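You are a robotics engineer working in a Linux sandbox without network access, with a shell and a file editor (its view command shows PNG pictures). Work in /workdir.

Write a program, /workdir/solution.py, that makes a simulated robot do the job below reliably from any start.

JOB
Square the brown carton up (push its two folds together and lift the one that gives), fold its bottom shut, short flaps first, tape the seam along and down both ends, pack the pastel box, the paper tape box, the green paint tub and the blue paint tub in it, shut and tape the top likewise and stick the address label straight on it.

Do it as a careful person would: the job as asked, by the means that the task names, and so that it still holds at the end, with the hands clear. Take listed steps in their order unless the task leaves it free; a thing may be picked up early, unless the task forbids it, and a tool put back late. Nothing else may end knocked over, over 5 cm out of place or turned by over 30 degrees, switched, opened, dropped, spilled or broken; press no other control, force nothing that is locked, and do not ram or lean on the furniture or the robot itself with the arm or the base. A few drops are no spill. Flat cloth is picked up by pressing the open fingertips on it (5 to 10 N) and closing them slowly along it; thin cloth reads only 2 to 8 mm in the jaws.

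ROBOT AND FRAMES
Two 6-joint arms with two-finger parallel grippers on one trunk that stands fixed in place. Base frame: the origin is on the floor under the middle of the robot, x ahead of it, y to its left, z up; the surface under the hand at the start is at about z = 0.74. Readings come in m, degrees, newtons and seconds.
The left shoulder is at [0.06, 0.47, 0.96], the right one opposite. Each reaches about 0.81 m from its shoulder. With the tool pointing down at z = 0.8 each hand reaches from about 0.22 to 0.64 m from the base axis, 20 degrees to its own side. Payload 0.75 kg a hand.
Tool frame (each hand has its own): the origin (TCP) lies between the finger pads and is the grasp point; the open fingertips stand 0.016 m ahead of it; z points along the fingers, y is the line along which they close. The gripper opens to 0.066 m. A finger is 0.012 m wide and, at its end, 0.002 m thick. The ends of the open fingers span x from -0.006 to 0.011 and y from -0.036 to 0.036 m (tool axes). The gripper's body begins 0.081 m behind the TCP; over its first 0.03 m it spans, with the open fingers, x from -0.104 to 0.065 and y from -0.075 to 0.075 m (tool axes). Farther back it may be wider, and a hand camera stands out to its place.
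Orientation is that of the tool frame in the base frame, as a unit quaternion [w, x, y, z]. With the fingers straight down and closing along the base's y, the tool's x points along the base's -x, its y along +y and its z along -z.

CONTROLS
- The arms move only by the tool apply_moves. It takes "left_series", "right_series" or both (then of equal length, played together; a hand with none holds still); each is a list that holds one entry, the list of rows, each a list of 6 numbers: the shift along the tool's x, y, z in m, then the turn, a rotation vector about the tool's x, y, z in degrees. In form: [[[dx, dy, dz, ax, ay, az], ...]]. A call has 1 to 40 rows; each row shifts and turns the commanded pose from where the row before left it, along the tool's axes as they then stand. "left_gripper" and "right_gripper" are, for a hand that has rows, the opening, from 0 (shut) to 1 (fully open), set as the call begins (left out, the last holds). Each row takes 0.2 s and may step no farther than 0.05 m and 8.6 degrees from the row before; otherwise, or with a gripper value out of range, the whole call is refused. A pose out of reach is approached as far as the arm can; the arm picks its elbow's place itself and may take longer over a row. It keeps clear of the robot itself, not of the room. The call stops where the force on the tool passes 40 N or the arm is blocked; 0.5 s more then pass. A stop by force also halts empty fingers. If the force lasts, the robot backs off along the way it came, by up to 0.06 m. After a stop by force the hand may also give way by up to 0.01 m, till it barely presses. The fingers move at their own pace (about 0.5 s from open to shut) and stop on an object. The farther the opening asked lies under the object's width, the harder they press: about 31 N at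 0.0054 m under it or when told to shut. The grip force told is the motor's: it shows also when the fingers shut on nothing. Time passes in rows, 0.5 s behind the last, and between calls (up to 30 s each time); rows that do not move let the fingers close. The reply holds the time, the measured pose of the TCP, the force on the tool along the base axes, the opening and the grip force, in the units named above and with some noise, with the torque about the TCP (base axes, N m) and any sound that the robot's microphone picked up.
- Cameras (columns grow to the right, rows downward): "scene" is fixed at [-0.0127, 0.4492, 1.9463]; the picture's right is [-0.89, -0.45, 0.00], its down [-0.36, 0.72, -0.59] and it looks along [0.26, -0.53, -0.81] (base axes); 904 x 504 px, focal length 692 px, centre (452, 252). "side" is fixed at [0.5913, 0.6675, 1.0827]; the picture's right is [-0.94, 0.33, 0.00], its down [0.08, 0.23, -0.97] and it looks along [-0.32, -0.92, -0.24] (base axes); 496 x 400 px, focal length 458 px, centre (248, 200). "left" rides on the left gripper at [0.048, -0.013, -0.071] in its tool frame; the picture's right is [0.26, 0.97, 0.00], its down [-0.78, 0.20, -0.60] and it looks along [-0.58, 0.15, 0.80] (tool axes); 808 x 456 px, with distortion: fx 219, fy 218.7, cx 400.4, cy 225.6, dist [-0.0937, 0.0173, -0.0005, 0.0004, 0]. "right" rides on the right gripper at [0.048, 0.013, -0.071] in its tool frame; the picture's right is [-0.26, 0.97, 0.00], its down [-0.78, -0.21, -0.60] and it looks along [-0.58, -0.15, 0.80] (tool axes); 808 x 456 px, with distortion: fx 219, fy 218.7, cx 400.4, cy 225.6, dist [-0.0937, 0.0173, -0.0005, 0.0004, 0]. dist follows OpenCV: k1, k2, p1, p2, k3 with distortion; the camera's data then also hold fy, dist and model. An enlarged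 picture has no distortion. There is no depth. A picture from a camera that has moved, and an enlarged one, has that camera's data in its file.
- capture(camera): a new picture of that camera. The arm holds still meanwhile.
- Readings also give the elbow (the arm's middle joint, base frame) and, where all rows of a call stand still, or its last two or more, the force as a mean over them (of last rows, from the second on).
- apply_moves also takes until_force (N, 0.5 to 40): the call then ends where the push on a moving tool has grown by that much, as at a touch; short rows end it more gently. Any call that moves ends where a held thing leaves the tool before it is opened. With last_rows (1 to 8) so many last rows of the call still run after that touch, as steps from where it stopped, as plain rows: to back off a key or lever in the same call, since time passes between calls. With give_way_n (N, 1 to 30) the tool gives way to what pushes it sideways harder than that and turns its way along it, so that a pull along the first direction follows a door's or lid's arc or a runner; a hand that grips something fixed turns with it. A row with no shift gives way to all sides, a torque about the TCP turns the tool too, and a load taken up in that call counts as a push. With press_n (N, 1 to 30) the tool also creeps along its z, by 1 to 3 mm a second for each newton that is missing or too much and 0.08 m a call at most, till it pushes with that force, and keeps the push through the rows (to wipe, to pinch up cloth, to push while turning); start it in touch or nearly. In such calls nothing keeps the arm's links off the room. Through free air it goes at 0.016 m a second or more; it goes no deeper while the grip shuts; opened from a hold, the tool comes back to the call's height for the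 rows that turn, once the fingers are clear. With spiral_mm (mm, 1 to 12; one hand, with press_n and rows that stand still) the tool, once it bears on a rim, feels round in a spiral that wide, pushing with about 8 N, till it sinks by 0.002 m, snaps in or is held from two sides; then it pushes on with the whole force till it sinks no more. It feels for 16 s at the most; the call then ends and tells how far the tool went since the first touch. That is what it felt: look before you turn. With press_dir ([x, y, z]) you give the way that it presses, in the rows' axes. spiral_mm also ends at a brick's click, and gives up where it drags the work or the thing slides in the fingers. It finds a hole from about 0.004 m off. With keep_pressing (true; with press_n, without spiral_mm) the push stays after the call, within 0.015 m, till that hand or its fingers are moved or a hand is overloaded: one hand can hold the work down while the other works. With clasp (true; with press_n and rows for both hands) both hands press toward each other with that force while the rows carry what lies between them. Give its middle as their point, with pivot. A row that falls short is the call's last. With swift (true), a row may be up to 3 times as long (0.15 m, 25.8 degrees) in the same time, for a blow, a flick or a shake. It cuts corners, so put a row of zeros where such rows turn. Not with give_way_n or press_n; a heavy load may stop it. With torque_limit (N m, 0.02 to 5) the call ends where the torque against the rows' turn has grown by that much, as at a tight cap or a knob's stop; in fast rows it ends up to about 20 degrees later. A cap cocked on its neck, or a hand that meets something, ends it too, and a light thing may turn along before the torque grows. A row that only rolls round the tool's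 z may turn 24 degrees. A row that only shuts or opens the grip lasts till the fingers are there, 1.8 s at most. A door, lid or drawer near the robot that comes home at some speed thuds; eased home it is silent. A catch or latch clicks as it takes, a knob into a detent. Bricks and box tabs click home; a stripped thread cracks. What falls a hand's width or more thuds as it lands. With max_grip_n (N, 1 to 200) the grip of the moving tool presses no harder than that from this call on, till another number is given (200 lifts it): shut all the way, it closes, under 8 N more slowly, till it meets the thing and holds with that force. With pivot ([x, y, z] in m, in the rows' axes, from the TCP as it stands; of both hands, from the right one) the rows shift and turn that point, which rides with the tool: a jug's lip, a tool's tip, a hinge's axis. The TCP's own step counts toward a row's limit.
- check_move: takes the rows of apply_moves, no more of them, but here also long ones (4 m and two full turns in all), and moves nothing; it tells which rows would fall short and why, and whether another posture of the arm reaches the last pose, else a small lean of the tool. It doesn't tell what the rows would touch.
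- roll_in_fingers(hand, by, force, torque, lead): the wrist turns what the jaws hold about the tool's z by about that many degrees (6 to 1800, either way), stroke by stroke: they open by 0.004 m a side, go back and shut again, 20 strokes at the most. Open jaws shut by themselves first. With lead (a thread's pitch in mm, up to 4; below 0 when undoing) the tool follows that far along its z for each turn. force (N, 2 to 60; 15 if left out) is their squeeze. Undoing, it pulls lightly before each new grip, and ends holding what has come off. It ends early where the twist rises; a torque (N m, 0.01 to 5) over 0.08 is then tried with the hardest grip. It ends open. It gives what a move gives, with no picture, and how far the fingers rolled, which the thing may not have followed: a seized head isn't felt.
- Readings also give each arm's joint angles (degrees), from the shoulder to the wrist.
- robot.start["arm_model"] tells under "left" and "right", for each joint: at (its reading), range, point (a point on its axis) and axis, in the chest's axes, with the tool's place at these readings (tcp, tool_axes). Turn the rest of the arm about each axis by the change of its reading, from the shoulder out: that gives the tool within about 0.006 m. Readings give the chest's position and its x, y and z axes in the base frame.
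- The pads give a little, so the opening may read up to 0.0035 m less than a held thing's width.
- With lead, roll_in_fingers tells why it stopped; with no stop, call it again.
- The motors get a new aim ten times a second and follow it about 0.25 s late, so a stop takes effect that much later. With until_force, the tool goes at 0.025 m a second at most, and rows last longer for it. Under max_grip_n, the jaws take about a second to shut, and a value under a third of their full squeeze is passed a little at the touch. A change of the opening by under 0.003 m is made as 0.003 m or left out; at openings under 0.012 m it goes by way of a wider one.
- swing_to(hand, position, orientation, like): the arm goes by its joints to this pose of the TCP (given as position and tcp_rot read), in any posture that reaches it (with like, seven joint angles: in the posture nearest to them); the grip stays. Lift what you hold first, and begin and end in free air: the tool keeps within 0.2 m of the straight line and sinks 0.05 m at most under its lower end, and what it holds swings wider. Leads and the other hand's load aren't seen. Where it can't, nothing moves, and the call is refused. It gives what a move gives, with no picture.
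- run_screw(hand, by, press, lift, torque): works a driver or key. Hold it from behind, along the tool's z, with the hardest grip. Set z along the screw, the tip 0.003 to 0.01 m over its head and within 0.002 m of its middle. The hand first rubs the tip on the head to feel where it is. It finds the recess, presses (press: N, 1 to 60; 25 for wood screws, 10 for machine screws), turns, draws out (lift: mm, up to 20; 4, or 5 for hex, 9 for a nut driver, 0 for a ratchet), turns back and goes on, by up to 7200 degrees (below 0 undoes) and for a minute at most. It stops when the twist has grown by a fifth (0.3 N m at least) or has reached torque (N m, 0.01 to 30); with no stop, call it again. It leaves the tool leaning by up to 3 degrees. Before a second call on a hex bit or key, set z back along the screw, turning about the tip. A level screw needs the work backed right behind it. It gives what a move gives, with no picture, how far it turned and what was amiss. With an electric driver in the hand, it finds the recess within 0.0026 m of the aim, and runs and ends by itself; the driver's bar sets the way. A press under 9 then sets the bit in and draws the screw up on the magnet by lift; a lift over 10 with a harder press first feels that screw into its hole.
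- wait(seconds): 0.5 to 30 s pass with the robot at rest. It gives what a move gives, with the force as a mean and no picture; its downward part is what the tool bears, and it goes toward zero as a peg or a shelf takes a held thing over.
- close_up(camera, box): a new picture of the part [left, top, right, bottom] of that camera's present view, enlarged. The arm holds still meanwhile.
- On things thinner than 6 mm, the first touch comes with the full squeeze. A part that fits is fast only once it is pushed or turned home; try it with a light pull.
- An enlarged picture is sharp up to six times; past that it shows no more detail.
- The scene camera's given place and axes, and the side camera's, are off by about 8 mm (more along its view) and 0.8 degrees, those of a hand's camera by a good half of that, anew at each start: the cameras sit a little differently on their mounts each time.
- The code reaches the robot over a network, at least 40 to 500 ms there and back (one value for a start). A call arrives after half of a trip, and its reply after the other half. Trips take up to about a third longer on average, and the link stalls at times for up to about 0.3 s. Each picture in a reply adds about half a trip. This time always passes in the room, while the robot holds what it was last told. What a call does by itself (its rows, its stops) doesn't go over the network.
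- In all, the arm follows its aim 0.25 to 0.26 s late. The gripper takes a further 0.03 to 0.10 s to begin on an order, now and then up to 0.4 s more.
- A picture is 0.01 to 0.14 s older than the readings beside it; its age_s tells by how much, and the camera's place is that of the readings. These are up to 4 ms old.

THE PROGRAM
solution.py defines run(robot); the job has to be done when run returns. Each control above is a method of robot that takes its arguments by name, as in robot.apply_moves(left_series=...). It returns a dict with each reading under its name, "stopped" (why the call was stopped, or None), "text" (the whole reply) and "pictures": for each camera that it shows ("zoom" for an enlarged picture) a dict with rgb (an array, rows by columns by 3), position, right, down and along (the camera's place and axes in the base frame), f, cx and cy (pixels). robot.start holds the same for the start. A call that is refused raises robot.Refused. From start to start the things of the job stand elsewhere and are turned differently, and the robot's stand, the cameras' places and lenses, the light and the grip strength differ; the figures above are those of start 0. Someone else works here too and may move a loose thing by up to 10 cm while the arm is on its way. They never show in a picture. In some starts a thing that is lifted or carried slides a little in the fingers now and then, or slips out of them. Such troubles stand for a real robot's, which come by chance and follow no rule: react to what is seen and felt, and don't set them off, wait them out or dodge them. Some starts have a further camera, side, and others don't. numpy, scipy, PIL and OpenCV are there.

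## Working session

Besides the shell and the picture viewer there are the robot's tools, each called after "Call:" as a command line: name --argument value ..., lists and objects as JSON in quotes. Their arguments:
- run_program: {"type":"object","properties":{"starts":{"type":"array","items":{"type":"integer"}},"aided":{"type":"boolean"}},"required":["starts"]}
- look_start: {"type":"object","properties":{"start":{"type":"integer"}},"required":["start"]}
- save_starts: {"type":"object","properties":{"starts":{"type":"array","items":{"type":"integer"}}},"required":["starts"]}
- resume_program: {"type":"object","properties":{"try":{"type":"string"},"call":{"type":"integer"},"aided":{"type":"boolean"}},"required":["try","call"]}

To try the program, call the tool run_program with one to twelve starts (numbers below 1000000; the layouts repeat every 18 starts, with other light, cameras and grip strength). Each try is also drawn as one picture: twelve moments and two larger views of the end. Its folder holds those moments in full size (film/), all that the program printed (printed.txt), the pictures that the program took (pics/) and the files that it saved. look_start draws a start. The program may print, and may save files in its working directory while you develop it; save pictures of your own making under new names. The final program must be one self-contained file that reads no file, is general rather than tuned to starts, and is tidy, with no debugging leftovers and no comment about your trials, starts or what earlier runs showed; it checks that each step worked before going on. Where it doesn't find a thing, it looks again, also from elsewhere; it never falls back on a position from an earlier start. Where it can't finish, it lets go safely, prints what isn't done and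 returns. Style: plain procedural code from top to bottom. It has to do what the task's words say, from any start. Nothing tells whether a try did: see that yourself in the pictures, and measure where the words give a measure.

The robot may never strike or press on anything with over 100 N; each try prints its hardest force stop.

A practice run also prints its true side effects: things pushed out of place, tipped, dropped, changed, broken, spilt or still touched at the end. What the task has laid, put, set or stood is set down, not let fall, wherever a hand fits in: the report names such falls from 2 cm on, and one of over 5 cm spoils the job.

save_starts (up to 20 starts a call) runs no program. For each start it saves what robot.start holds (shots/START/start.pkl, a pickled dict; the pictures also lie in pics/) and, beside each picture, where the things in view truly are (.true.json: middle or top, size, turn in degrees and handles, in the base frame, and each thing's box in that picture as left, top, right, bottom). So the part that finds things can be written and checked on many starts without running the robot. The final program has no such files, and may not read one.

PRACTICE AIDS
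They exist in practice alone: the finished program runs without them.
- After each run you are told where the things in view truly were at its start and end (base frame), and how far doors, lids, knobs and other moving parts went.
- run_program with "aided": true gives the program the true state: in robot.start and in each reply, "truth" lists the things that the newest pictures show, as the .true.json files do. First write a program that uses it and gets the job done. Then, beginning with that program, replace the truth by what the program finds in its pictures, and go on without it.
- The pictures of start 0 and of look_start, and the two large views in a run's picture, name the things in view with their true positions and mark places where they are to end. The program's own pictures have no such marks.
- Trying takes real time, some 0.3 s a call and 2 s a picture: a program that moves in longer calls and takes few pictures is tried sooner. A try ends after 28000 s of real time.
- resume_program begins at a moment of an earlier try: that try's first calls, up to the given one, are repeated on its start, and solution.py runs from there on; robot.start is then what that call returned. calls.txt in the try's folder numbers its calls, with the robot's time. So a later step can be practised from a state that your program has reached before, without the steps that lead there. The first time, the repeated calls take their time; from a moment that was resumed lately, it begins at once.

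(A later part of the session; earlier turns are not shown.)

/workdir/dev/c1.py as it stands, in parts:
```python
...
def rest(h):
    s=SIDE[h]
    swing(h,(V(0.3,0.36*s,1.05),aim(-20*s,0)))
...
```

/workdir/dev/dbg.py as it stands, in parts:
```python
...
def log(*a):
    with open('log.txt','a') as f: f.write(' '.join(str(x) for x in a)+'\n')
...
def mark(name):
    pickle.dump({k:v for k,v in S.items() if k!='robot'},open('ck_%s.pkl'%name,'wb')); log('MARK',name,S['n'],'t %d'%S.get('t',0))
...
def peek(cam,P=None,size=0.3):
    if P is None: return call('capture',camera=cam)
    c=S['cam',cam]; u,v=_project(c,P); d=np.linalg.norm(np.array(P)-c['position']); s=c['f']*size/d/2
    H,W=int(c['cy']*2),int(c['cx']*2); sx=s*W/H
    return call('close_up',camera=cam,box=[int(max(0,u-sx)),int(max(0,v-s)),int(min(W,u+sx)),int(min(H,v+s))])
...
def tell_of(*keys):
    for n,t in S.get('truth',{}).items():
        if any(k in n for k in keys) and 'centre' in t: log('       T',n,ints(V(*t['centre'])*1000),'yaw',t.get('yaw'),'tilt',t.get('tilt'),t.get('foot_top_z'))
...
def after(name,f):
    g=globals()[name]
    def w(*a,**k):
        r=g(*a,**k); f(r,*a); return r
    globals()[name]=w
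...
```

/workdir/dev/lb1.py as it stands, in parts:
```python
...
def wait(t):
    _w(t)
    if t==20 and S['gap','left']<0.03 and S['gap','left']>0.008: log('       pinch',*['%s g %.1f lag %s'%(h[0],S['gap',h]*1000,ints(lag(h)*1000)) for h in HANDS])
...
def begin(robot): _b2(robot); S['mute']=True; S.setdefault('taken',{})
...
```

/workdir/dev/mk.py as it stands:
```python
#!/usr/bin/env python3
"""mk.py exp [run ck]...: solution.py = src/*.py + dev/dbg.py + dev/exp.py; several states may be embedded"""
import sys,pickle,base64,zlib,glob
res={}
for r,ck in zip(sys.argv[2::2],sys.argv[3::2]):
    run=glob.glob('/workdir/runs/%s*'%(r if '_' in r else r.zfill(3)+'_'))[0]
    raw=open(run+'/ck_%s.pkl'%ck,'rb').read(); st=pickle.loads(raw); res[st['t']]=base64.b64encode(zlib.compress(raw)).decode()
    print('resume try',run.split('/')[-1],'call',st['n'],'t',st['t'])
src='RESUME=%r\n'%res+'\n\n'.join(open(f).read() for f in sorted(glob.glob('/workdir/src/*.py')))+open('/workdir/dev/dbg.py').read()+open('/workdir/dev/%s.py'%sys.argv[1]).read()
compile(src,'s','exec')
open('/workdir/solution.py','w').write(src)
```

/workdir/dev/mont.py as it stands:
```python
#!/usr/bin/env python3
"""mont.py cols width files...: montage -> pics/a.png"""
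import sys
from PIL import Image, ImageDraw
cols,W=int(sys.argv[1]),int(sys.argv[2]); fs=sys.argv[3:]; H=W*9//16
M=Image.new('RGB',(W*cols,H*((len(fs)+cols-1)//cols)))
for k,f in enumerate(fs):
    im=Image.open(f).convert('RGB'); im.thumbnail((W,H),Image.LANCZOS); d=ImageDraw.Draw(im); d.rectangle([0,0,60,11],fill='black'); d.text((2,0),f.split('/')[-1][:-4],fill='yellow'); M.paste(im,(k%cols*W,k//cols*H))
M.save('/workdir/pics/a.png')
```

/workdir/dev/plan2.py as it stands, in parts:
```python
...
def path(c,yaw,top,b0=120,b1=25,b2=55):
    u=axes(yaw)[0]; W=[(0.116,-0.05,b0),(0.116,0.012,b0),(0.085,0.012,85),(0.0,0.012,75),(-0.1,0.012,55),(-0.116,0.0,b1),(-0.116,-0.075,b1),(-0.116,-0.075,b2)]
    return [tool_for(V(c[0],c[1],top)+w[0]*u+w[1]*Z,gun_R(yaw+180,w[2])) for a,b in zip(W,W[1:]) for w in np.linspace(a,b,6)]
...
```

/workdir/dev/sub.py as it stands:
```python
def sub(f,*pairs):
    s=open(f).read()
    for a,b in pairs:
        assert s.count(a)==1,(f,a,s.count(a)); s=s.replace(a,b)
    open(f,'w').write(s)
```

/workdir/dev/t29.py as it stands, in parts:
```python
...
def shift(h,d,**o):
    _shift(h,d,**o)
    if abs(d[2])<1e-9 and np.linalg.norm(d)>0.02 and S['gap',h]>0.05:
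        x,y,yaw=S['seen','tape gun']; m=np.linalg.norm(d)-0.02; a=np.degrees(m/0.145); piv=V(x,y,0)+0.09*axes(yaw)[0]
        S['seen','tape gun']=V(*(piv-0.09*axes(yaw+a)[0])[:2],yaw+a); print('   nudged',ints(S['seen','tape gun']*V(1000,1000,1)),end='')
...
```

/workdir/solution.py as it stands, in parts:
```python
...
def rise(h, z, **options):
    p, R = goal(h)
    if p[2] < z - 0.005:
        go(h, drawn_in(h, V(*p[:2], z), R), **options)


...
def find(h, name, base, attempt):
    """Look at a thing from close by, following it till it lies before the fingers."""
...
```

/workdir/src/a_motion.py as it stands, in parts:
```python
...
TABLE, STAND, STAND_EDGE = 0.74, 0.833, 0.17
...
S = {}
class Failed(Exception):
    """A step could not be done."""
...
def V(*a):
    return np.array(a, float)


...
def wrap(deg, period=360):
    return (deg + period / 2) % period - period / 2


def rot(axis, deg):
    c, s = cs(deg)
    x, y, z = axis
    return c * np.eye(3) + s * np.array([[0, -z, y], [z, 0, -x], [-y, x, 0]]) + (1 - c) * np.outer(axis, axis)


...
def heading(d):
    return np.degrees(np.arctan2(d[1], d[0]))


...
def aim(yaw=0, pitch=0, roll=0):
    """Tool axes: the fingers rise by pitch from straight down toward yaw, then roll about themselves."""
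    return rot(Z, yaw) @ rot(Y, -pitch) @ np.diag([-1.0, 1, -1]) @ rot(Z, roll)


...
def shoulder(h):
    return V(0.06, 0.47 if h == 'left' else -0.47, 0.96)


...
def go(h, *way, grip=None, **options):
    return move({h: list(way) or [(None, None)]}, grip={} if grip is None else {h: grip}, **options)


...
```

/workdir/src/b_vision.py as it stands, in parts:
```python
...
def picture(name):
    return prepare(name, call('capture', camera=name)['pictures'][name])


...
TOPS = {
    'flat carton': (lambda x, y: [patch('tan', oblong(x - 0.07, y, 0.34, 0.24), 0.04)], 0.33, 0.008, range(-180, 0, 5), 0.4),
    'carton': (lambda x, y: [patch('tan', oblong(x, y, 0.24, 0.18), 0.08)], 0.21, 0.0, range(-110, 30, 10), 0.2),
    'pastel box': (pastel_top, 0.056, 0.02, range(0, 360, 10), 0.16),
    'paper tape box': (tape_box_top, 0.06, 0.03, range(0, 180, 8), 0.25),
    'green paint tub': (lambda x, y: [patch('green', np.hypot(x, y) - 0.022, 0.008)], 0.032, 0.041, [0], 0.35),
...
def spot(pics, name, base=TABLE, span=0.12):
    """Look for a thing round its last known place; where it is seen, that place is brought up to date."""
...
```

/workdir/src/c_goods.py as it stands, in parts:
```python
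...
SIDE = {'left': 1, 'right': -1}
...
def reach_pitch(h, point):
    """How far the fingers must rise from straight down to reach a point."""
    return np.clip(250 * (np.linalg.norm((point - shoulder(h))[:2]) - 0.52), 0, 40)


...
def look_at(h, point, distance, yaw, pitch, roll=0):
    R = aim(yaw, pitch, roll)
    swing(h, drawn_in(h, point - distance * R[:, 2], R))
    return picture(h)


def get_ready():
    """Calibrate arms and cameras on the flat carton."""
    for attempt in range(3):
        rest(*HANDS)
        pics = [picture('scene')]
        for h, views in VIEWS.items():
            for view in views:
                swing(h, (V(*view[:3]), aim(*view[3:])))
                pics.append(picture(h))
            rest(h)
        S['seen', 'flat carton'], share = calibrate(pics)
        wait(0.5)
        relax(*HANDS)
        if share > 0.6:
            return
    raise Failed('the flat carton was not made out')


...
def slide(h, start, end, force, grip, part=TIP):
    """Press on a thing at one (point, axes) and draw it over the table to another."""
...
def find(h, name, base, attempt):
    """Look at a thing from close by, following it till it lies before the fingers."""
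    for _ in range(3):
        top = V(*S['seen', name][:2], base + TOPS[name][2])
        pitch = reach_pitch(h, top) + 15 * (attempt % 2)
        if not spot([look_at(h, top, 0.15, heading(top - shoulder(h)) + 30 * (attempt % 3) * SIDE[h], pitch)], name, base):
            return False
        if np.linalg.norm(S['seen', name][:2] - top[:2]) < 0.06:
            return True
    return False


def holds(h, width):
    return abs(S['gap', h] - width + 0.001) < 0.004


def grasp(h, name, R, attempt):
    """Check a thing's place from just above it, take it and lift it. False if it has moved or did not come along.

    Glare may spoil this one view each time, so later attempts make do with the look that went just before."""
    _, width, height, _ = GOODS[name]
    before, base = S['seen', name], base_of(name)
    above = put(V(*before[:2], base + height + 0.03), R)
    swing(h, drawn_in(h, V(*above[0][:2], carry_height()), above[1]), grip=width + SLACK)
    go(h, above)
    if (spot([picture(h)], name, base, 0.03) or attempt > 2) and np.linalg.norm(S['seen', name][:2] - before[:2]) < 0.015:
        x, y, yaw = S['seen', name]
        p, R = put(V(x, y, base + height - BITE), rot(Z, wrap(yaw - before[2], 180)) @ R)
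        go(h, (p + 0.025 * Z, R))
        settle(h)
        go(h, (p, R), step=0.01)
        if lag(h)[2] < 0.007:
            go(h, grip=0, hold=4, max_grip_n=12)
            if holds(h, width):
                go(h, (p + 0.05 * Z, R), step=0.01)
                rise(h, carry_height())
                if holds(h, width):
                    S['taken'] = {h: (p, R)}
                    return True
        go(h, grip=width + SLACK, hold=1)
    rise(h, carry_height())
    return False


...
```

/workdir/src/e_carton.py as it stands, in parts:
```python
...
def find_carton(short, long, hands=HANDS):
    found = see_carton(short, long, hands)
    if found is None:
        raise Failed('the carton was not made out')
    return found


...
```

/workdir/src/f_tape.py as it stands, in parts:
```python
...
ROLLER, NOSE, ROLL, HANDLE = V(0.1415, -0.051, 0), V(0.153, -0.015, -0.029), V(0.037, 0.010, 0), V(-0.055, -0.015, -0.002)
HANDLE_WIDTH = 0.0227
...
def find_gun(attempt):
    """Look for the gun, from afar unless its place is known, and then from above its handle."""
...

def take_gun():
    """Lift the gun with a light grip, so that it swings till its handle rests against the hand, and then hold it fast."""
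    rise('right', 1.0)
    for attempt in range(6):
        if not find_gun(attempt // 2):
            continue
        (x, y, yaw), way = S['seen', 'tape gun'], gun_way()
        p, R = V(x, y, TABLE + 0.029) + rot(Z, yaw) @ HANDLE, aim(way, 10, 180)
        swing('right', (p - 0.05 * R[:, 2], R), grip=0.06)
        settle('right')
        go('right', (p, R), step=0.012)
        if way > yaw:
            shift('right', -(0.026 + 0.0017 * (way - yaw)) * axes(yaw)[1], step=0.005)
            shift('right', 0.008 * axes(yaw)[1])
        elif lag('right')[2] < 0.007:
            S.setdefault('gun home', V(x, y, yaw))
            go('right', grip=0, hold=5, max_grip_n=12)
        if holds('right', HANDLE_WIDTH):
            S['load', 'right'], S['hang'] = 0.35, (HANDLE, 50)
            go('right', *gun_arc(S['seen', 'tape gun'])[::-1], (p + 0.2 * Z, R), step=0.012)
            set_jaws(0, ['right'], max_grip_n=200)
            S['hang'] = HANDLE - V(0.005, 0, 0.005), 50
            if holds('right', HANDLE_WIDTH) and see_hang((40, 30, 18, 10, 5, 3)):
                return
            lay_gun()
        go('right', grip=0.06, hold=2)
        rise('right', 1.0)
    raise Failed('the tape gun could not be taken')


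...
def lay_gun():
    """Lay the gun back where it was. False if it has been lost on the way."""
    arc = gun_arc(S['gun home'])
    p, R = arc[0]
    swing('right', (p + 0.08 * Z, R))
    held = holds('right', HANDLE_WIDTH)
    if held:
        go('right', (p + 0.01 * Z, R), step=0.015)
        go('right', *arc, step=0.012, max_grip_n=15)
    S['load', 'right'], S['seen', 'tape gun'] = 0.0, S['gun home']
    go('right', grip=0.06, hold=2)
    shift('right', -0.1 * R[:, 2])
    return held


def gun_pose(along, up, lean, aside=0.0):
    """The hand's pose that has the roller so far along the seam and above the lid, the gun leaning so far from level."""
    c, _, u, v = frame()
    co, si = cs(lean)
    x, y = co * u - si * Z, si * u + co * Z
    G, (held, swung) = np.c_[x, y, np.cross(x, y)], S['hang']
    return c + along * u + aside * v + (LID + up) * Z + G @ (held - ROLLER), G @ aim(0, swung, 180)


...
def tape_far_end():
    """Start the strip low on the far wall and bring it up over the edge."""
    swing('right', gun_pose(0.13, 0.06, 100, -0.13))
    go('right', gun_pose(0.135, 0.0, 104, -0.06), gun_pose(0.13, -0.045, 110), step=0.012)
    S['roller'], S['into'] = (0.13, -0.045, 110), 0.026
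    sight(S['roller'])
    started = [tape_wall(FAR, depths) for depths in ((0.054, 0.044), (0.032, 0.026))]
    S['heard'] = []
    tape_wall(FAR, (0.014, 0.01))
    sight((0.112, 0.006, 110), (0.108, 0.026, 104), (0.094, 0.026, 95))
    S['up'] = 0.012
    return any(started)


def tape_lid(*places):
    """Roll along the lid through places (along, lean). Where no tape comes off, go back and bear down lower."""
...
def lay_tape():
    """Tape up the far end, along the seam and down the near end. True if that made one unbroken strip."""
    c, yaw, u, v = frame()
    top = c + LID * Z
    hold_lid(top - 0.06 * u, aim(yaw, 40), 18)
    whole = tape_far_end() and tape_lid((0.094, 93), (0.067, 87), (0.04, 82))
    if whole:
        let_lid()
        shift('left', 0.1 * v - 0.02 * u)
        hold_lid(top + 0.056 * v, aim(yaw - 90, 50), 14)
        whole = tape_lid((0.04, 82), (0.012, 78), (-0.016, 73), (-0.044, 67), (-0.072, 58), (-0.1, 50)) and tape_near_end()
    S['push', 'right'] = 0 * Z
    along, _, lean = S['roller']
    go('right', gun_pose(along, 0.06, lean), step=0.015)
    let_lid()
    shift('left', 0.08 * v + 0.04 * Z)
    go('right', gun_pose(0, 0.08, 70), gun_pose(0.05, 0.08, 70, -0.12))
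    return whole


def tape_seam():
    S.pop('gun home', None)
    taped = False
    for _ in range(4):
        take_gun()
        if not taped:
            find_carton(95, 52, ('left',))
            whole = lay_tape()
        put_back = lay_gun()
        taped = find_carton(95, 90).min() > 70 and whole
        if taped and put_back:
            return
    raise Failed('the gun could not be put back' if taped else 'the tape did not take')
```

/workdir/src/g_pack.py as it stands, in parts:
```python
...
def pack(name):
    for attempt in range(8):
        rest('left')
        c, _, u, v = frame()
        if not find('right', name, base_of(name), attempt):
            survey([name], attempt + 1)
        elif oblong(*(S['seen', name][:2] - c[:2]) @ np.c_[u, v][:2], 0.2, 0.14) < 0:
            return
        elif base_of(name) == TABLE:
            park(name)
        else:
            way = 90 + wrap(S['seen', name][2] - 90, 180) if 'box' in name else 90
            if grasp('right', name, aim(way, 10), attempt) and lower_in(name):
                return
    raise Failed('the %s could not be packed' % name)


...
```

```bash
cd /workdir && python3 - <<'E'
import sys; sys.path.insert(0,'dev')
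from sub import sub
sub('src/c_goods.py',
('''    """Look at a thing from close by, following it till it lies before the fingers."""
    for _ in range(3):
        top = V(*S['seen', name][:2], base + TOPS[name][2])
        pitch = reach_pitch(h, top) + 15 * (attempt % 2)
        if not spot([look_at(h, top, 0.15, heading(top - shoulder(h)) + 30 * (attempt % 3) * SIDE[h], pitch)], name, base):
            return False
        if np.linalg.norm(S['seen', name][:2] - top[:2]) < 0.06:
            return True
    return False
''','''    """Look at a thing from close by, following it till it lies before the hand; where its top glares, from either side."""
    for roll, aside in ((0, 0), (90, 0.09), (-90, 0.09)):
        for _ in range(3):
            top = V(*S['seen', name][:2], base + TOPS[name][2])
            view = heading(top - shoulder(h)), reach_pitch(h, top) + 15 * (attempt % 2), roll
            if not spot([look_at(h, top + aside * aim(*view)[:, 0], 0.15, *view)], name, base):
                break
            if np.linalg.norm(S['seen', name][:2] - top[:2]) < 0.06:
                return True
    return False
'''),
('def grasp(h, name, R, attempt):','def grasp(h, name, R):'),
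('''    Glare may spoil this one view each time, so later attempts make do with the look that went just before."""''',
 '''    If this view has missed it before and yet it was found in the same place again, glare is to blame and that look must do."""'''),
('''    if (spot([picture(h)], name, base, 0.03) or attempt > 2) and np.linalg.norm(S['seen', name][:2] - before[:2]) < 0.015:
''','''    seen = spot([picture(h)], name, base, 0.03) or np.linalg.norm(S.get(('missed', name), 0) - before[:2]) < 0.01
    S['missed', name] = before[:2] * (not seen)
    if seen and np.linalg.norm(S['seen', name][:2] - before[:2]) < 0.015:
'''),
('grasp(h, name, R, attempt):\n            continue','grasp(h, name, R):\n            continue'),
('        if share > 0.6:\n','        if share > 0.8 - 0.1 * attempt:\n'))
sub('src/g_pack.py',("grasp('right', name, aim(way, 10), attempt)","grasp('right', name, aim(way, 10))"))
sub('src/f_tape.py',
('''def take_gun():
''','''def gun_off_home():
    """Whether the gun is seen away from where it was first taken."""
    return (np.abs(wrap(S['seen', 'tape gun'] - S['gun home'])) > (0.015, 0.015, 10)).any()


def draw_gun_home():
    """Draw a gun that has fallen back by its roll: where it lies, the hand may have no room at its handle."""
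    turn = np.clip(wrap(S['seen', 'tape gun'][2] - S['gun home'][2]), -60, 60)
    hub = lambda at: V(*at[:2], TABLE + 0.057) + rot(Z, at[2]) @ ROLL
    slide('right', (hub(S['seen', 'tape gun']), aim(turn, 10)), (hub(S['gun home']), aim(0, 10)), 8, 0.05)
    S['seen', 'tape gun'] = S['gun home']


def take_gun():
'''),
('''    for attempt in range(6):
        if not find_gun(attempt // 2):
            continue
''','''    for attempt in range(8):
        if not find_gun(attempt // 2):
            continue
        if attempt < 3 and 'gun home' in S and gun_off_home():
            draw_gun_home()
            continue
'''),
('''    """Lay the gun back where it was. False if it has been lost on the way."""''','''    """Lay the gun back where it was, unless it is lost on the way."""'''),
('''    held = holds('right', HANDLE_WIDTH)
    if held:
        go('right', (p + 0.01 * Z, R), step=0.015)
        go('right', *arc, step=0.012, max_grip_n=15)
''','''    for way, grip in (([(p + 0.01 * Z, R)], 200), (arc, 15)):
        if holds('right', HANDLE_WIDTH):
            go('right', *way, step=0.012, max_grip_n=grip)
'''),
('''    shift('right', -0.1 * R[:, 2])
    return held
''','''    shift('right', -0.1 * R[:, 2])


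def put_gun_back():
    lay_gun()
    for attempt in range(5):
        if find_gun(attempt // 2):
            if not gun_off_home():
                return
            draw_gun_home()
    raise Failed('the tape gun could not be put back')
'''),
('''    taped = False
    for _ in range(4):
        take_gun()
        if not taped:
            find_carton(95, 52, ('left',))
            whole = lay_tape()
        put_back = lay_gun()
        taped = find_carton(95, 90).min() > 70 and whole
        if taped and put_back:
            return
    raise Failed('the gun could not be put back' if taped else 'the tape did not take')''',
'''    for _ in range(4):
        take_gun()
        find_carton(95, 52, ('left',))
        whole = lay_tape()
        put_gun_back()
        if find_carton(95, 90).min() > 62 and whole:
            return
    raise Failed('the tape did not take')'''),
("(0.108, 0.026, 104), (0.094, 0.026, 95))","(0.108, 0.026, 104), (0.086, 0.026, 95))"),
("tape_lid((0.094, 93), (0.067, 87), (0.04, 82))","tape_lid((0.086, 93), (0.063, 87), (0.04, 82))"))
E
cat dev/t21.py | head -60; python3 dev/t21.py 2>&1 | tail -30
```

```text
exec(open('/workdir/dev/mock.py').read())
def lab(*a):pass
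mark=log=lab
from lays import layout
LAB=[V(*layout(s)['address label']['centre'][:2],layout(s)['address label']['yaw']) for s in range(18)]
B={'kit':(V(0.4,0.37,0),0.5,0.4,0.787),'pil':(V(0.6,0.38,0),0.2,0.4,0.815),'gun':(V(0.41,-0.49,10),0.31,0.13,0.795)}
for k,l in enumerate(LAB):
    B['f%d'%k]=(l+0.038*axes(l[2])[1],0.12,0.118,0.815); B['l%d'%k]=(l,0.06,0.09,0.816)
for a,b in [(WORK[ON_FLAPS],WORK[ON_BOTTOM])]:
    WORK[ON_FLAPS],WORK[ON_BOTTOM]=V(*a),V(*b); reset(); print(a,b)
    T=lambda f,*a,**k:trial(f.__name__,f,*a,blocks=k.get('B',B)); NG={k:v for k,v in B.items() if k!='gun'}
    T(push_folds,V(0.32,-0.13,TABLE),-90,2,0); look_round(V(0.32,-0.17,0.79),0)
    S['tube']=V(0.32,-0.13,TABLE),-90,78; T(stand_up); T(find_carton,0,0); T(fold_short); T(find_carton,0,0); T(bring_carton,0,0); T(fold_long,0); T(find_carton,0,0)
    S['seen','tape gun']=V(0.41,-0.55,10); T(take_gun,B=NG); T(find_carton,95,52,('left',)); T(lay_tape); T(lay_gun,B=NG); T(find_carton,0,0)
    T(flip); T(find_carton,0,0); T(splay); T(find_carton,0,0); rest('left')
    for n in PACKING: S['seen',n]=V(*GOODS[n][3],90); T(pack,n)
    T(find_carton,0,0); T(fold_short); T(find_carton,0,0); T(fold_long,-47); T(find_carton,0,0); T(take_gun,B=NG); T(find_carton,95,52,('left',)); T(lay_tape); T(lay_gun,B=NG); T(find_carton,0,0)
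    if 1:
      for k,l in enumerate(LAB):
        find_carton(0,0); REC.clear(); S['seen','address label']=l; _d=drive
        def drive(paths,grip={},**o): _d(paths,{h:max(g,0.0004) for h,g in grip.items()})
        trial('label %d'%k,stick_label,blocks={'kit':B['kit'],'pil':B['pil'],'f':B['f%d'%k],'box':(b,0.207,0.147,0.838)}); drive=_d
# left/right clearance while the label is laid
_d=drive; MIN=[1]
def drive(paths,grip={},**o):
    _d(paths,grip)
    if 'lay_label' in [f.name for f in __import__('traceback').extract_stack()]:
        A=hand_points('left',S['goal','left'],S['gap','left']); Bq=hand_points('right',S['goal','right'],S['gap','right'])
        MIN.append(np.linalg.norm(A[:,None]-Bq[None],axis=2).min())
for k in (0,3,7,11):
    find_carton(0,0); S['seen','address label']=LAB[k]; MIN[:]=[]; stick_label(); print(k,ints(np.array(MIN)*1000))
find_carton    l str 555 lim q2 34 q5 26 jump 6 z 928 | r str 519 lim q3 30 q5 49 jump 10 z 928
fold_long      l str 562 lim q2 14 q5 31 jump 6 z 841 | r str 249 lim q6 13 q5 22 jump 15 z 841
find_carton    l str 547 lim q2 31 q5 26 jump 6 z 953 | r str 229 lim q3 29 q5 28 jump 7 z 953
take_gun       r str 368 lim q6 25 q5 20 jump 7 z 749 WALL -658
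find_carton    l str 375 lim q3 63 q5 26 jump 0 z 953
lay_tape       l str 568 lim q2 17 q5 29 jump 8 z 842 | r str 524 lim q6 36 q5 39 jump 7 z 931 WALL -653 pole 133
lay_gun        r str 402 lim q6 23 q5 19 jump 7 z 749 WALL -661
find_carton    l str 539 lim q2 33 q5 26 jump 7 z 940 | r str 327 lim q3 30 q5 46 jump 7 z 876 WALL -661
label 0        l str 570 lim q2 21 q5 14 jump 10 z 777 f 2 box 3 | r str 527 lim q3 30 q5 45 jump 9 z 839 box 1
label 1        l str 521 lim q2 28 q5 11 jump 10 z 777 f 2 box 15 | r str 527 lim q3 30 q5 45 jump 9 z 839 box 1
label 2        l str 586 lim q2 13 q5 11 jump 12 z 777 f 2 | r str 527 lim q3 30 q5 45 jump 9 z 839 box 1
label 3        l str 537 lim q4 18 q5 31 jump 10 z 780 kit -6 pil -3 f 6 | r str 527 lim q3 30 q5 45 jump 9 z 839 box 1
label 4        l str 542 lim q2 25 q5 14 jump 8 z 777 f 2 box 15 | r str 527 lim q3 30 q5 45 jump 9 z 839 box 1
label 5        l str 498 lim q2 29 q5 20 jump 7 z 779 kit -7 pil 15 f 3 | r str 527 lim q3 30 q5 45 jump 9 z 839 box 1
label 6        l str 529 lim q2 26 q5 17 jump 8 z 778 kit 14 f 2 | r str 527 lim q3 30 q5 45 jump 9 z 839 box 1
label 7        l str 572 lim q2 20 q5 11 jump 10 z 777 f 2 box 17 | r str 527 lim q3 30 q5 45 jump 9 z 839 box 1
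label 8        l str 558 lim q4 15 q5 29 jump 10 z 778 kit -8 pil 2 f 5 | r str 527 lim q3 30 q5 45 jump 9 z 839 box 1
label 9        l str 538 lim q2 26 q5 16 jump 9 z 778 kit 0 pil 0 f 2 | r str 527 lim q3 30 q5 45 jump 9 z 839 box 1
label 10       l str 585 lim q2 17 q5 11 jump 13 z 777 f 2 | r str 527 lim q3 30 q5 45 jump 9 z 839 box 1
label 11       l str 526 lim q2 27 q5 11 jump 10 z 777 f 2 box 10 | r str 527 lim q3 30 q5 45 jump 9 z 839 box 1
label 12       l str 502 lim q2 29 q5 25 jump 7 z 779 kit 12 f 3 | r str 527 lim q3 30 q5 45 jump 9 z 839 box 1
label 13       l str 525 lim q2 28 q5 31 jump 8 z 781 kit 13 f 5 | r str 527 lim q3 30 q5 45 jump 9 z 839 box 1
label 14       l str 552 lim q2 23 q5 23 jump 10 z 779 f 3 | r str 527 lim q3 30 q5 45 jump 9 z 839 box 1
label 15       l str 588 lim q2 18 q5 11 jump 13 z 777 f 2 box 7 | r str 527 lim q3 30 q5 45 jump 9 z 839 box 1
label 16       l str 527 lim q2 27 q5 11 jump 10 z 777 f 2 | r str 527 lim q3 30 q5 45 jump 9 z 839 box 1
label 17       l str 589 lim q2 16 q5 11 jump 14 z 777 f 2 box 10 | r str 527 lim q3 30 q5 45 jump 9 z 839 box 1
0 178,176,181,61,41,39,37,41,29,27,26,23,46,100,98,89,90,91,89,81,82,83,81,76,77,78,76,67,66,66,67,90,318
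3 126,117,126,53,37,32,29,37,24,23,20,16,39,97,96,86,88,89,86,79,81,82,79,74,76,77,74,67,66,65,67,56,273
7 183,181,186,63,41,39,37,41,28,27,26,23,46,100,98,89,90,91,89,81,83,83,81,76,78,78,76,67,66,66,67,92,320
11 183,181,186,63,41,39,37,41,28,27,26,23,46,100,98,89,90,91,89,81,83,83,81,76,78,78,76,67,66,66,67,92,320
```

```bash
cd /workdir
cat > dev/gd1.py <<'E'
after('slide',lambda r,*a:(wait(0.5),tell_of('gun'),peek('scene',V(0.4,-0.55,0.78),0.4)))
@guarded
def run(robot):
    begin(robot); log('home',S['gun home']); tell_of('gun')
    rise('right',1.0)
    for attempt in range(5):
        if find_gun(attempt // 2):
            if not gun_off_home(): break
            draw_gun_home()
    mark('a')
    take_gun(); put_gun_back(); tell_of('gun')
    for name,at in (('pastel box',(0.02,0.04)),('green paint tub',(0.02,-0.07))):
        rest('left'); top=V(*at,STAND+TOPS[name][2])
        for roll, aside in ((0, 0), (90, 0.09), (-90, 0.09)):
            view = heading(top - shoulder('right')), reach_pitch('right', top), roll
            spot([look_at('right', top + aside * aim(*view)[:, 0], 0.15, *view)], name, STAND)
    rest('right')
E
python3 dev/mk.py gd1 098_start121 6
```

```text
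resume try 098_start121 call 328 t 839.4
```

Call:
resume_program --try "098_start121" --call 328 --aided true

```text
start 121: the program ran to its end; ended at 865 s after 16 calls; force stops 1, the hardest at 40 N; side effects: kit paint green is still touched; kit paint blue is still touched; kit pastels is still touched; kit tapes is still touched; picture: runs/099_start121/film.png
truly, at the start (base frame, m): brown carton middle [0.323, -0.182, 0.742], turned -77.0 degrees; pastel box middle [0.363, 0.009, 0.75], turned 17.0 degrees; brown carton inside top [0.28, -0.192, 0.813], turned -77.0 degrees; paper tape box middle [0.458, 0.198, 0.755], turned 148.0 degrees; green paint tub middle [0.315, 0.113, 0.76], turned 87.0 degrees; blue paint tub middle [0.24, 0.151, 0.76], turned 20.0 degrees; address label middle [0.488, 0.072, 0.815], turned -109.0 degrees; brown carton left wall middle [0.316, -0.153, 0.748], turned to 2.0 degrees (shut 90.0, open 0.0); brown carton left bottom flap middle [0.236, -0.172, 0.748], turned to 0.0 degrees (shut 90.0, open 0.0); brown carton left top flap middle [0.396, -0.134, 0.748], turned to 0.0 degrees (shut 90.0, open 0.0); label feeder middle [0.524, 0.06, 0.777], turned -109.0 degrees; brown carton front bottom flap middle [0.239, -0.202, 0.742], turned to 0.0 degrees (shut 90.0, open 0.0); brown carton front top flap middle [0.407, -0.162, 0.742], turned to 0.0 degrees (shut 90.0, open 0.0); green brush pen cap middle [0.217, 0.29, 0.768], turned -90.0 degrees; pillar knob middle [0.422, 0.3, 0.765], turned -90.0 degrees; brown carton back wall middle [0.355, -0.318, 0.751], turned to 178.0 degrees (shut 90.0, open 0.0)
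truly, at the end (base frame, m): brown carton middle [0.289, -0.191, 0.861], turned -15.0 degrees; pastel box middle [0.02, 0.04, 0.843], turned 90.0 degrees; brown carton inside top [0.308, -0.121, 0.906], turned -15.0 degrees; paper tape box middle [0.099, 0.033, 0.848], turned 91.0 degrees; green paint tub middle [0.019, -0.078, 0.853], turned 44.0 degrees; blue paint tub middle [0.1, -0.073, 0.853], turned -25.0 degrees; address label middle [0.488, 0.072, 0.815], turned -109.0 degrees; brown carton left bottom flap middle [0.246, -0.106, 0.904], turned to 97.2 degrees (shut 90.0, open 0.0); brown carton back bottom flap middle [0.324, -0.088, 0.912], turned to 90.5 degrees (shut 90.0, open 0.0); brown carton left wall middle [0.213, -0.095, 0.861], turned to 87.3 degrees (shut 90.0, open 0.0); brown carton back wall middle [0.333, -0.054, 0.861], turned to 92.7 degrees (shut 90.0, open 0.0); brown carton front bottom flap middle [0.299, -0.156, 0.912], turned to 90.4 degrees (shut 90.0, open 0.0); brown carton right bottom flap middle [0.376, -0.138, 0.904], turned to 96.6 degrees (shut 90.0, open 0.0); blue tape gun middle [0.371, -0.594, 0.769], turned 29.0 degrees; brown carton left top flap middle [0.213, -0.095, 0.779], turned to 0.0 degrees (shut 90.0, open 0.0); brown carton back top flap middle [0.333, -0.054, 0.775], turned to 1.2 degrees (shut 90.0, open 0.0)
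truly, parts that move: brown carton left wall turns from 90 (shut) to 0 (open) degrees: 2 at the start, 2 to 132.4 on the way, 87.3 at the end; brown carton left bottom flap turns from 90 (shut) to 0 (open) degrees: 0 at the start, 0 to 168 on the way, 97.2 at the end; brown carton left top flap turns from 90 (shut) to 0 (open) degrees: 0 at the start, 0 to 0 on the way, 0 at the end; brown carton front bottom flap turns from 90 (shut) to 0 (open) degrees: 0 at the start, -0.5 to 90.5 on the way, 90.4 at the end; brown carton front top flap turns from 90 (shut) to 0 (open) degrees: 0 at the start, -2.6 to 0.5 on the way, 0.3 at the end; brown carton back wall turns from 90 (shut) to 0 (open) degrees: 178 at the start, 47.6 to 178 on the way, 92.7 at the end; brown carton back bottom flap turns from 90 (shut) to 0 (open) degrees: 0 at the start, 0 to 90.5 on the way, 90.5 at the end; brown carton back top flap turns from 90 (shut) to 0 (open) degrees: 0 at the start, 0 to 4.2 on the way, 1.2 at the end
```

```bash
cd /workdir && cat runs/099_start121/log.txt | cut -c1-170; ls runs/099_start121/pics/*.png | tail -5; rm -f pics/a.png; python3 dev/mont.py 3 500 $(ls runs/099_start121/film/*.png | tail -9)
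```

```text
home [ 0.373 -0.514 -5.   ]
 330   match tape gun 0.62 368,-592,28 err -3,2,-1
 332   match tape gun 0.65 370,-593,29 err -1,1,0
 333 >> apply_moves stopped in row 3 (right hand): the arm was blocked (hand on something outside); the commanded pose i
 337 >> apply_moves stopped in row 4 (right hand): the arm was blocked (hand on something outside); the commanded pose i
 341 >> apply_moves stopped in row 5 (right hand): the force on the tool passed its limit at 40 N (the readings are from
~~~~~^^^^^^^^^^^^^^^^^^^^^^^^^^^^^^^^^^^^^^^^^^^^^^^^^^^^^^^^^^^^^^^^^^^^^^^^^^^^^^^^^^^^^^^^^^^^^^^^^
  File "solution.py", line 1833, in w
    r=g(*a,**k); f(r,*a); return r
  File "solution.py", line 815, in slide
    swing(h, drawn_in(h, *put(V(*start[0][:2], carry_height()), start[1])), grip=grip)
    ~~~~~^^^^^^^^^^^^^^^^^^^^^^^^^^^^^^^^^^^^^^^^^^^^^^^^^^^^^^^^^^^^^^^^^^^^^^^^^^^^^
  File "solution.py", line 303, in swing
    raise Failed('the %s arm is held up on its way to %s' % (h, np.round(pose[0], 3)))
<run_path>.Failed: the right arm is held up on its way to [ 0.397 -0.567  0.996]

END call 344 t 865
runs/099_start121/pics/377_scene.png
runs/099_start121/pics/379_right.png
runs/099_start121/pics/381_right.png
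```

View /workdir/pics/a.png

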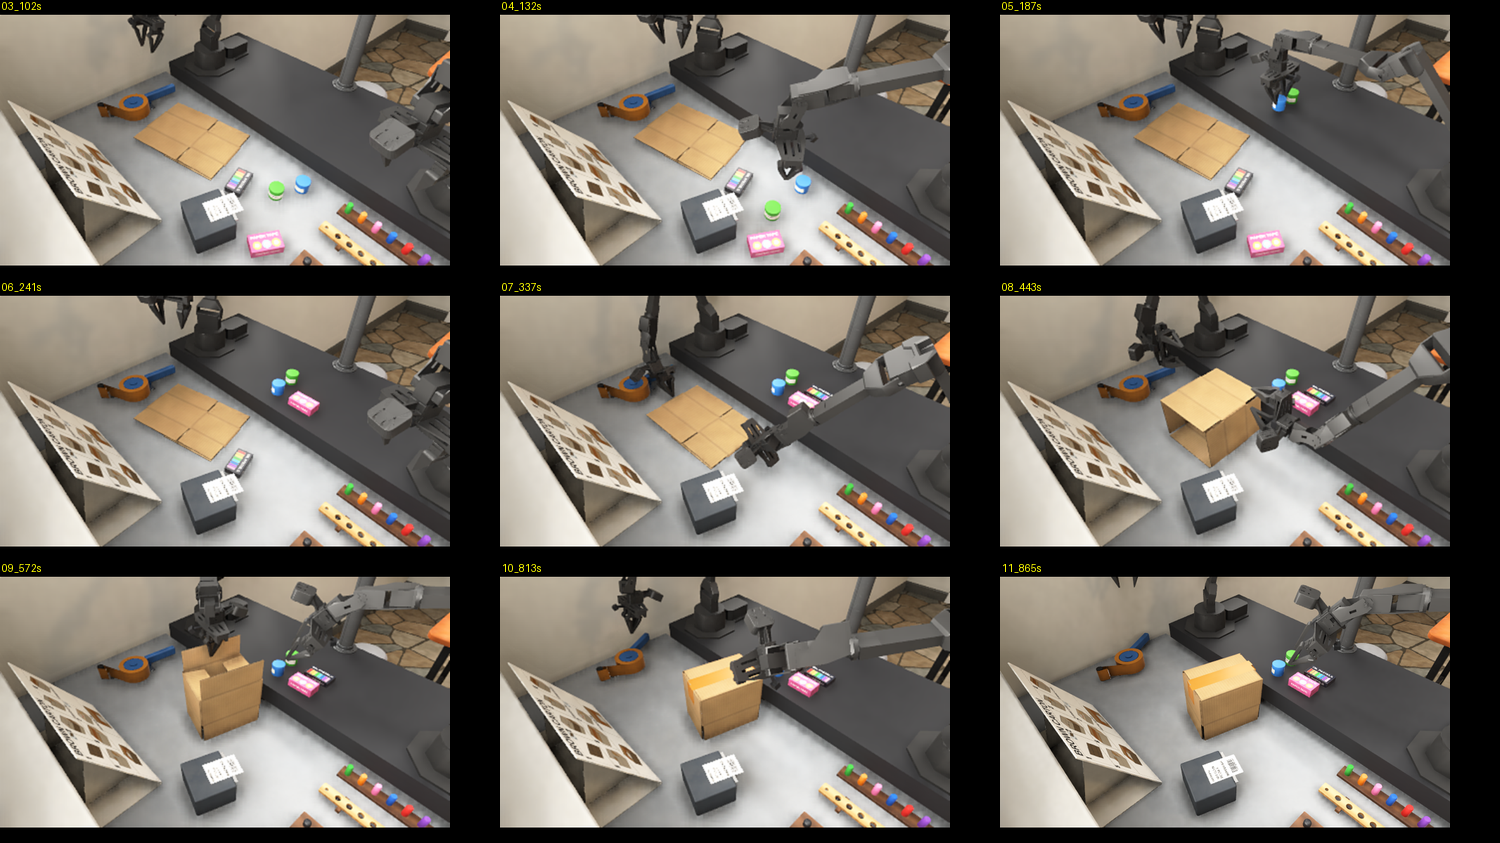

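```bash
cd /workdir && python3 - <<'E'
import sys; sys.path.insert(0,'dev')
from sub import sub
sub('src/f_tape.py',
('''    slide('right', (hub(S['seen', 'tape gun']), aim(turn, 10)), (hub(S['gun home']), aim(0, 10)), 8, 0.05)
''','''    rest('right')
    slide('right', (hub(S['seen', 'tape gun']), aim(turn, 10)), (hub(S['gun home']), aim(0, 10)), 8, 0.05)
    rest('right')
'''))
E
python3 dev/mk.py gd1 098_start121 6
```

```text
resume try 098_start121 call 328 t 839.4
```

Call:
resume_program --try "098_start121" --call 328 --aided true

```text
start 121: the program ran to its end; ended at 1272 s after 179 calls; force stops 0; side effects: kit paint green is still touched; kit paint blue is still touched; kit pastels is still touched; kit tapes is still touched; picture: runs/100_start121/film.png
truly, at the start (base frame, m): brown carton middle [0.323, -0.182, 0.742], turned -77.0 degrees; pastel box middle [0.363, 0.009, 0.75], turned 17.0 degrees; brown carton inside top [0.28, -0.192, 0.813], turned -77.0 degrees; paper tape box middle [0.458, 0.198, 0.755], turned 148.0 degrees; green paint tub middle [0.315, 0.113, 0.76], turned 87.0 degrees; blue paint tub middle [0.24, 0.151, 0.76], turned 20.0 degrees; address label middle [0.488, 0.072, 0.815], turned -109.0 degrees; brown carton left wall middle [0.316, -0.153, 0.748], turned to 2.0 degrees (shut 90.0, open 0.0); brown carton left bottom flap middle [0.236, -0.172, 0.748], turned to 0.0 degrees (shut 90.0, open 0.0); brown carton left top flap middle [0.396, -0.134, 0.748], turned to 0.0 degrees (shut 90.0, open 0.0); label feeder middle [0.524, 0.06, 0.777], turned -109.0 degrees; brown carton front bottom flap middle [0.239, -0.202, 0.742], turned to 0.0 degrees (shut 90.0, open 0.0); brown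 carton front top flap middle [0.407, -0.162, 0.742], turned to 0.0 degrees (shut 90.0, open 0.0); green brush pen cap middle [0.217, 0.29, 0.768], turned -90.0 degrees; pillar knob middle [0.422, 0.3, 0.765], turned -90.0 degrees; brown carton back wall middle [0.355, -0.318, 0.751], turned to 178.0 degrees (shut 90.0, open 0.0)
truly, at the end (base frame, m): brown carton middle [0.289, -0.191, 0.861], turned -15.0 degrees; pastel box middle [0.02, 0.04, 0.843], turned 90.0 degrees; brown carton inside top [0.308, -0.121, 0.906], turned -15.0 degrees; paper tape box middle [0.099, 0.033, 0.848], turned 91.0 degrees; green paint tub middle [0.019, -0.078, 0.853], turned 44.0 degrees; blue paint tub middle [0.1, -0.073, 0.853], turned -25.0 degrees; address label middle [0.488, 0.072, 0.815], turned -109.0 degrees; brown carton front bottom flap middle [0.299, -0.156, 0.912], turned to 90.4 degrees (shut 90.0, open 0.0); brown carton right bottom flap middle [0.376, -0.138, 0.904], turned to 96.6 degrees (shut 90.0, open 0.0); pink brush pen cap middle [0.217, 0.37, 0.768], turned -90.0 degrees; orange brush pen cap middle [0.217, 0.33, 0.768], turned -90.0 degrees; blue brush pen cap middle [0.217, 0.41, 0.768], turned -90.0 degrees; pen deck middle [0.307, 0.41, 0.756], turned -90.0 degrees; brown carton left bottom flap middle [0.246, -0.106, 0.904], turned to 97.2 degrees (shut 90.0, open 0.0); green brush pen cap middle [0.217, 0.29, 0.768], turned -90.0 degrees; brown carton right wall middle [0.409, -0.149, 0.861], turned to 87.3 degrees (shut 90.0, open 0.0)
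truly, parts that move: brown carton left wall turns from 90 (shut) to 0 (open) degrees: 2 at the start, 2 to 87.3 on the way, 87.3 at the end; brown carton left bottom flap turns from 90 (shut) to 0 (open) degrees: 0 at the start, 0 to 97.2 on the way, 97.2 at the end; brown carton left top flap turns from 90 (shut) to 0 (open) degrees: 0 at the start, 0 to 0 on the way, 0 at the end; brown carton front bottom flap turns from 90 (shut) to 0 (open) degrees: 0 at the start, 0 to 90.4 on the way, 90.4 at the end; brown carton front top flap turns from 90 (shut) to 0 (open) degrees: 0 at the start, 0 to 0.3 on the way, 0.3 at the end; brown carton back wall turns from 90 (shut) to 0 (open) degrees: 178 at the start, 92.7 to 178 on the way, 92.7 at the end; brown carton back bottom flap turns from 90 (shut) to 0 (open) degrees: 90.5 at the start, 90.5 to 90.5 on the way, 90.5 at the end; brown carton right bottom flap turns from 90 (shut) to 0 (open) degrees: 96.6 at the start, 96.6 to 96.6 on the way, 96.6 at the end
```

```bash
cd /workdir && cat runs/100_start121/log.txt | cut -c1-170
```

```text
home [ 0.373 -0.514 -5.   ]
 330   match tape gun 0.62 368,-592,28 err -3,2,-1
 332   match tape gun 0.66 370,-593,29 err -1,1,0
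       T blue tape gun 369,-542,769 yaw 19.0 tilt 0 [0.74, 0.798]
 349   match tape gun 0.54 367,-541,19 err -2,1,0
       T blue tape gun 369,-541,769 yaw 19.0 tilt 0 [0.74, 0.798]
 366   match tape gun 0.50 362,-542,15 err -7,-1,-4
 368   match tape gun 0.67 367,-540,20 err -2,1,1
       T blue tape gun 369,-532,769 yaw 14.0 tilt 0 [0.74, 0.798]
 387   match tape gun 0.50 366,-530,10 err -3,2,-4
 389   match tape gun 0.66 368,-531,15 err -1,1,1
       T blue tape gun 369,-531,769 yaw 13.0 tilt 0 [0.74, 0.798]
 406   match tape gun 0.50 366,-530,10 err -3,1,-3
 408   match tape gun 0.66 368,-530,14 err -1,1,1
       T blue tape gun 369,-530,769 yaw 13.0 tilt 0 [0.74, 0.798]
MARK a 423 t 1059
 425   match tape gun 0.60 367,-529,12 err -2,1,-1
       T blue tape gun 369,-528,769 yaw 12.0 tilt 0 [0.74, 0.798]
 441   match tape gun 0.62 368,-527,12 err -1,1,0
       T blue tape gun 369,-528,769 yaw 12.0 tilt 0 [0.74, 0.798]
 457   match tape gun 0.52 366,-526,10 err -3,2,-2
 459   match tape gun 0.68 368,-527,13 err -1,1,1
       T blue tape gun 369,-528,769 yaw 12.0 tilt 0 [0.74, 0.798]
 477   match tape gun 0.51 366,-526,10 err -3,2,-2
 479   match tape gun 0.68 367,-527,13 err -2,1,1
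 485   fit 0.80 -59,-16 -0.0 49.5
 492   match tape gun 0.66 371,-514,-4 err -2,1,1
       T blue tape gun 373,-515,769 yaw -5.0 tilt 0 [0.74, 0.798]
 496   match pastel box 0.23 15,40,96 err -5,0,6
 498   match pastel box 0.02 97,-50,341 err 77,-90,71
 504   match green paint tub 0.28 -1,-75,0 err -20,3,0
END call 507 t 1272
```

```bash
cd /workdir && rm -f pics/a.png; python3 dev/mont.py 3 520 $(ls runs/100_start121/pics/*_right.png | tail -6)
```

```text
(no output)
```

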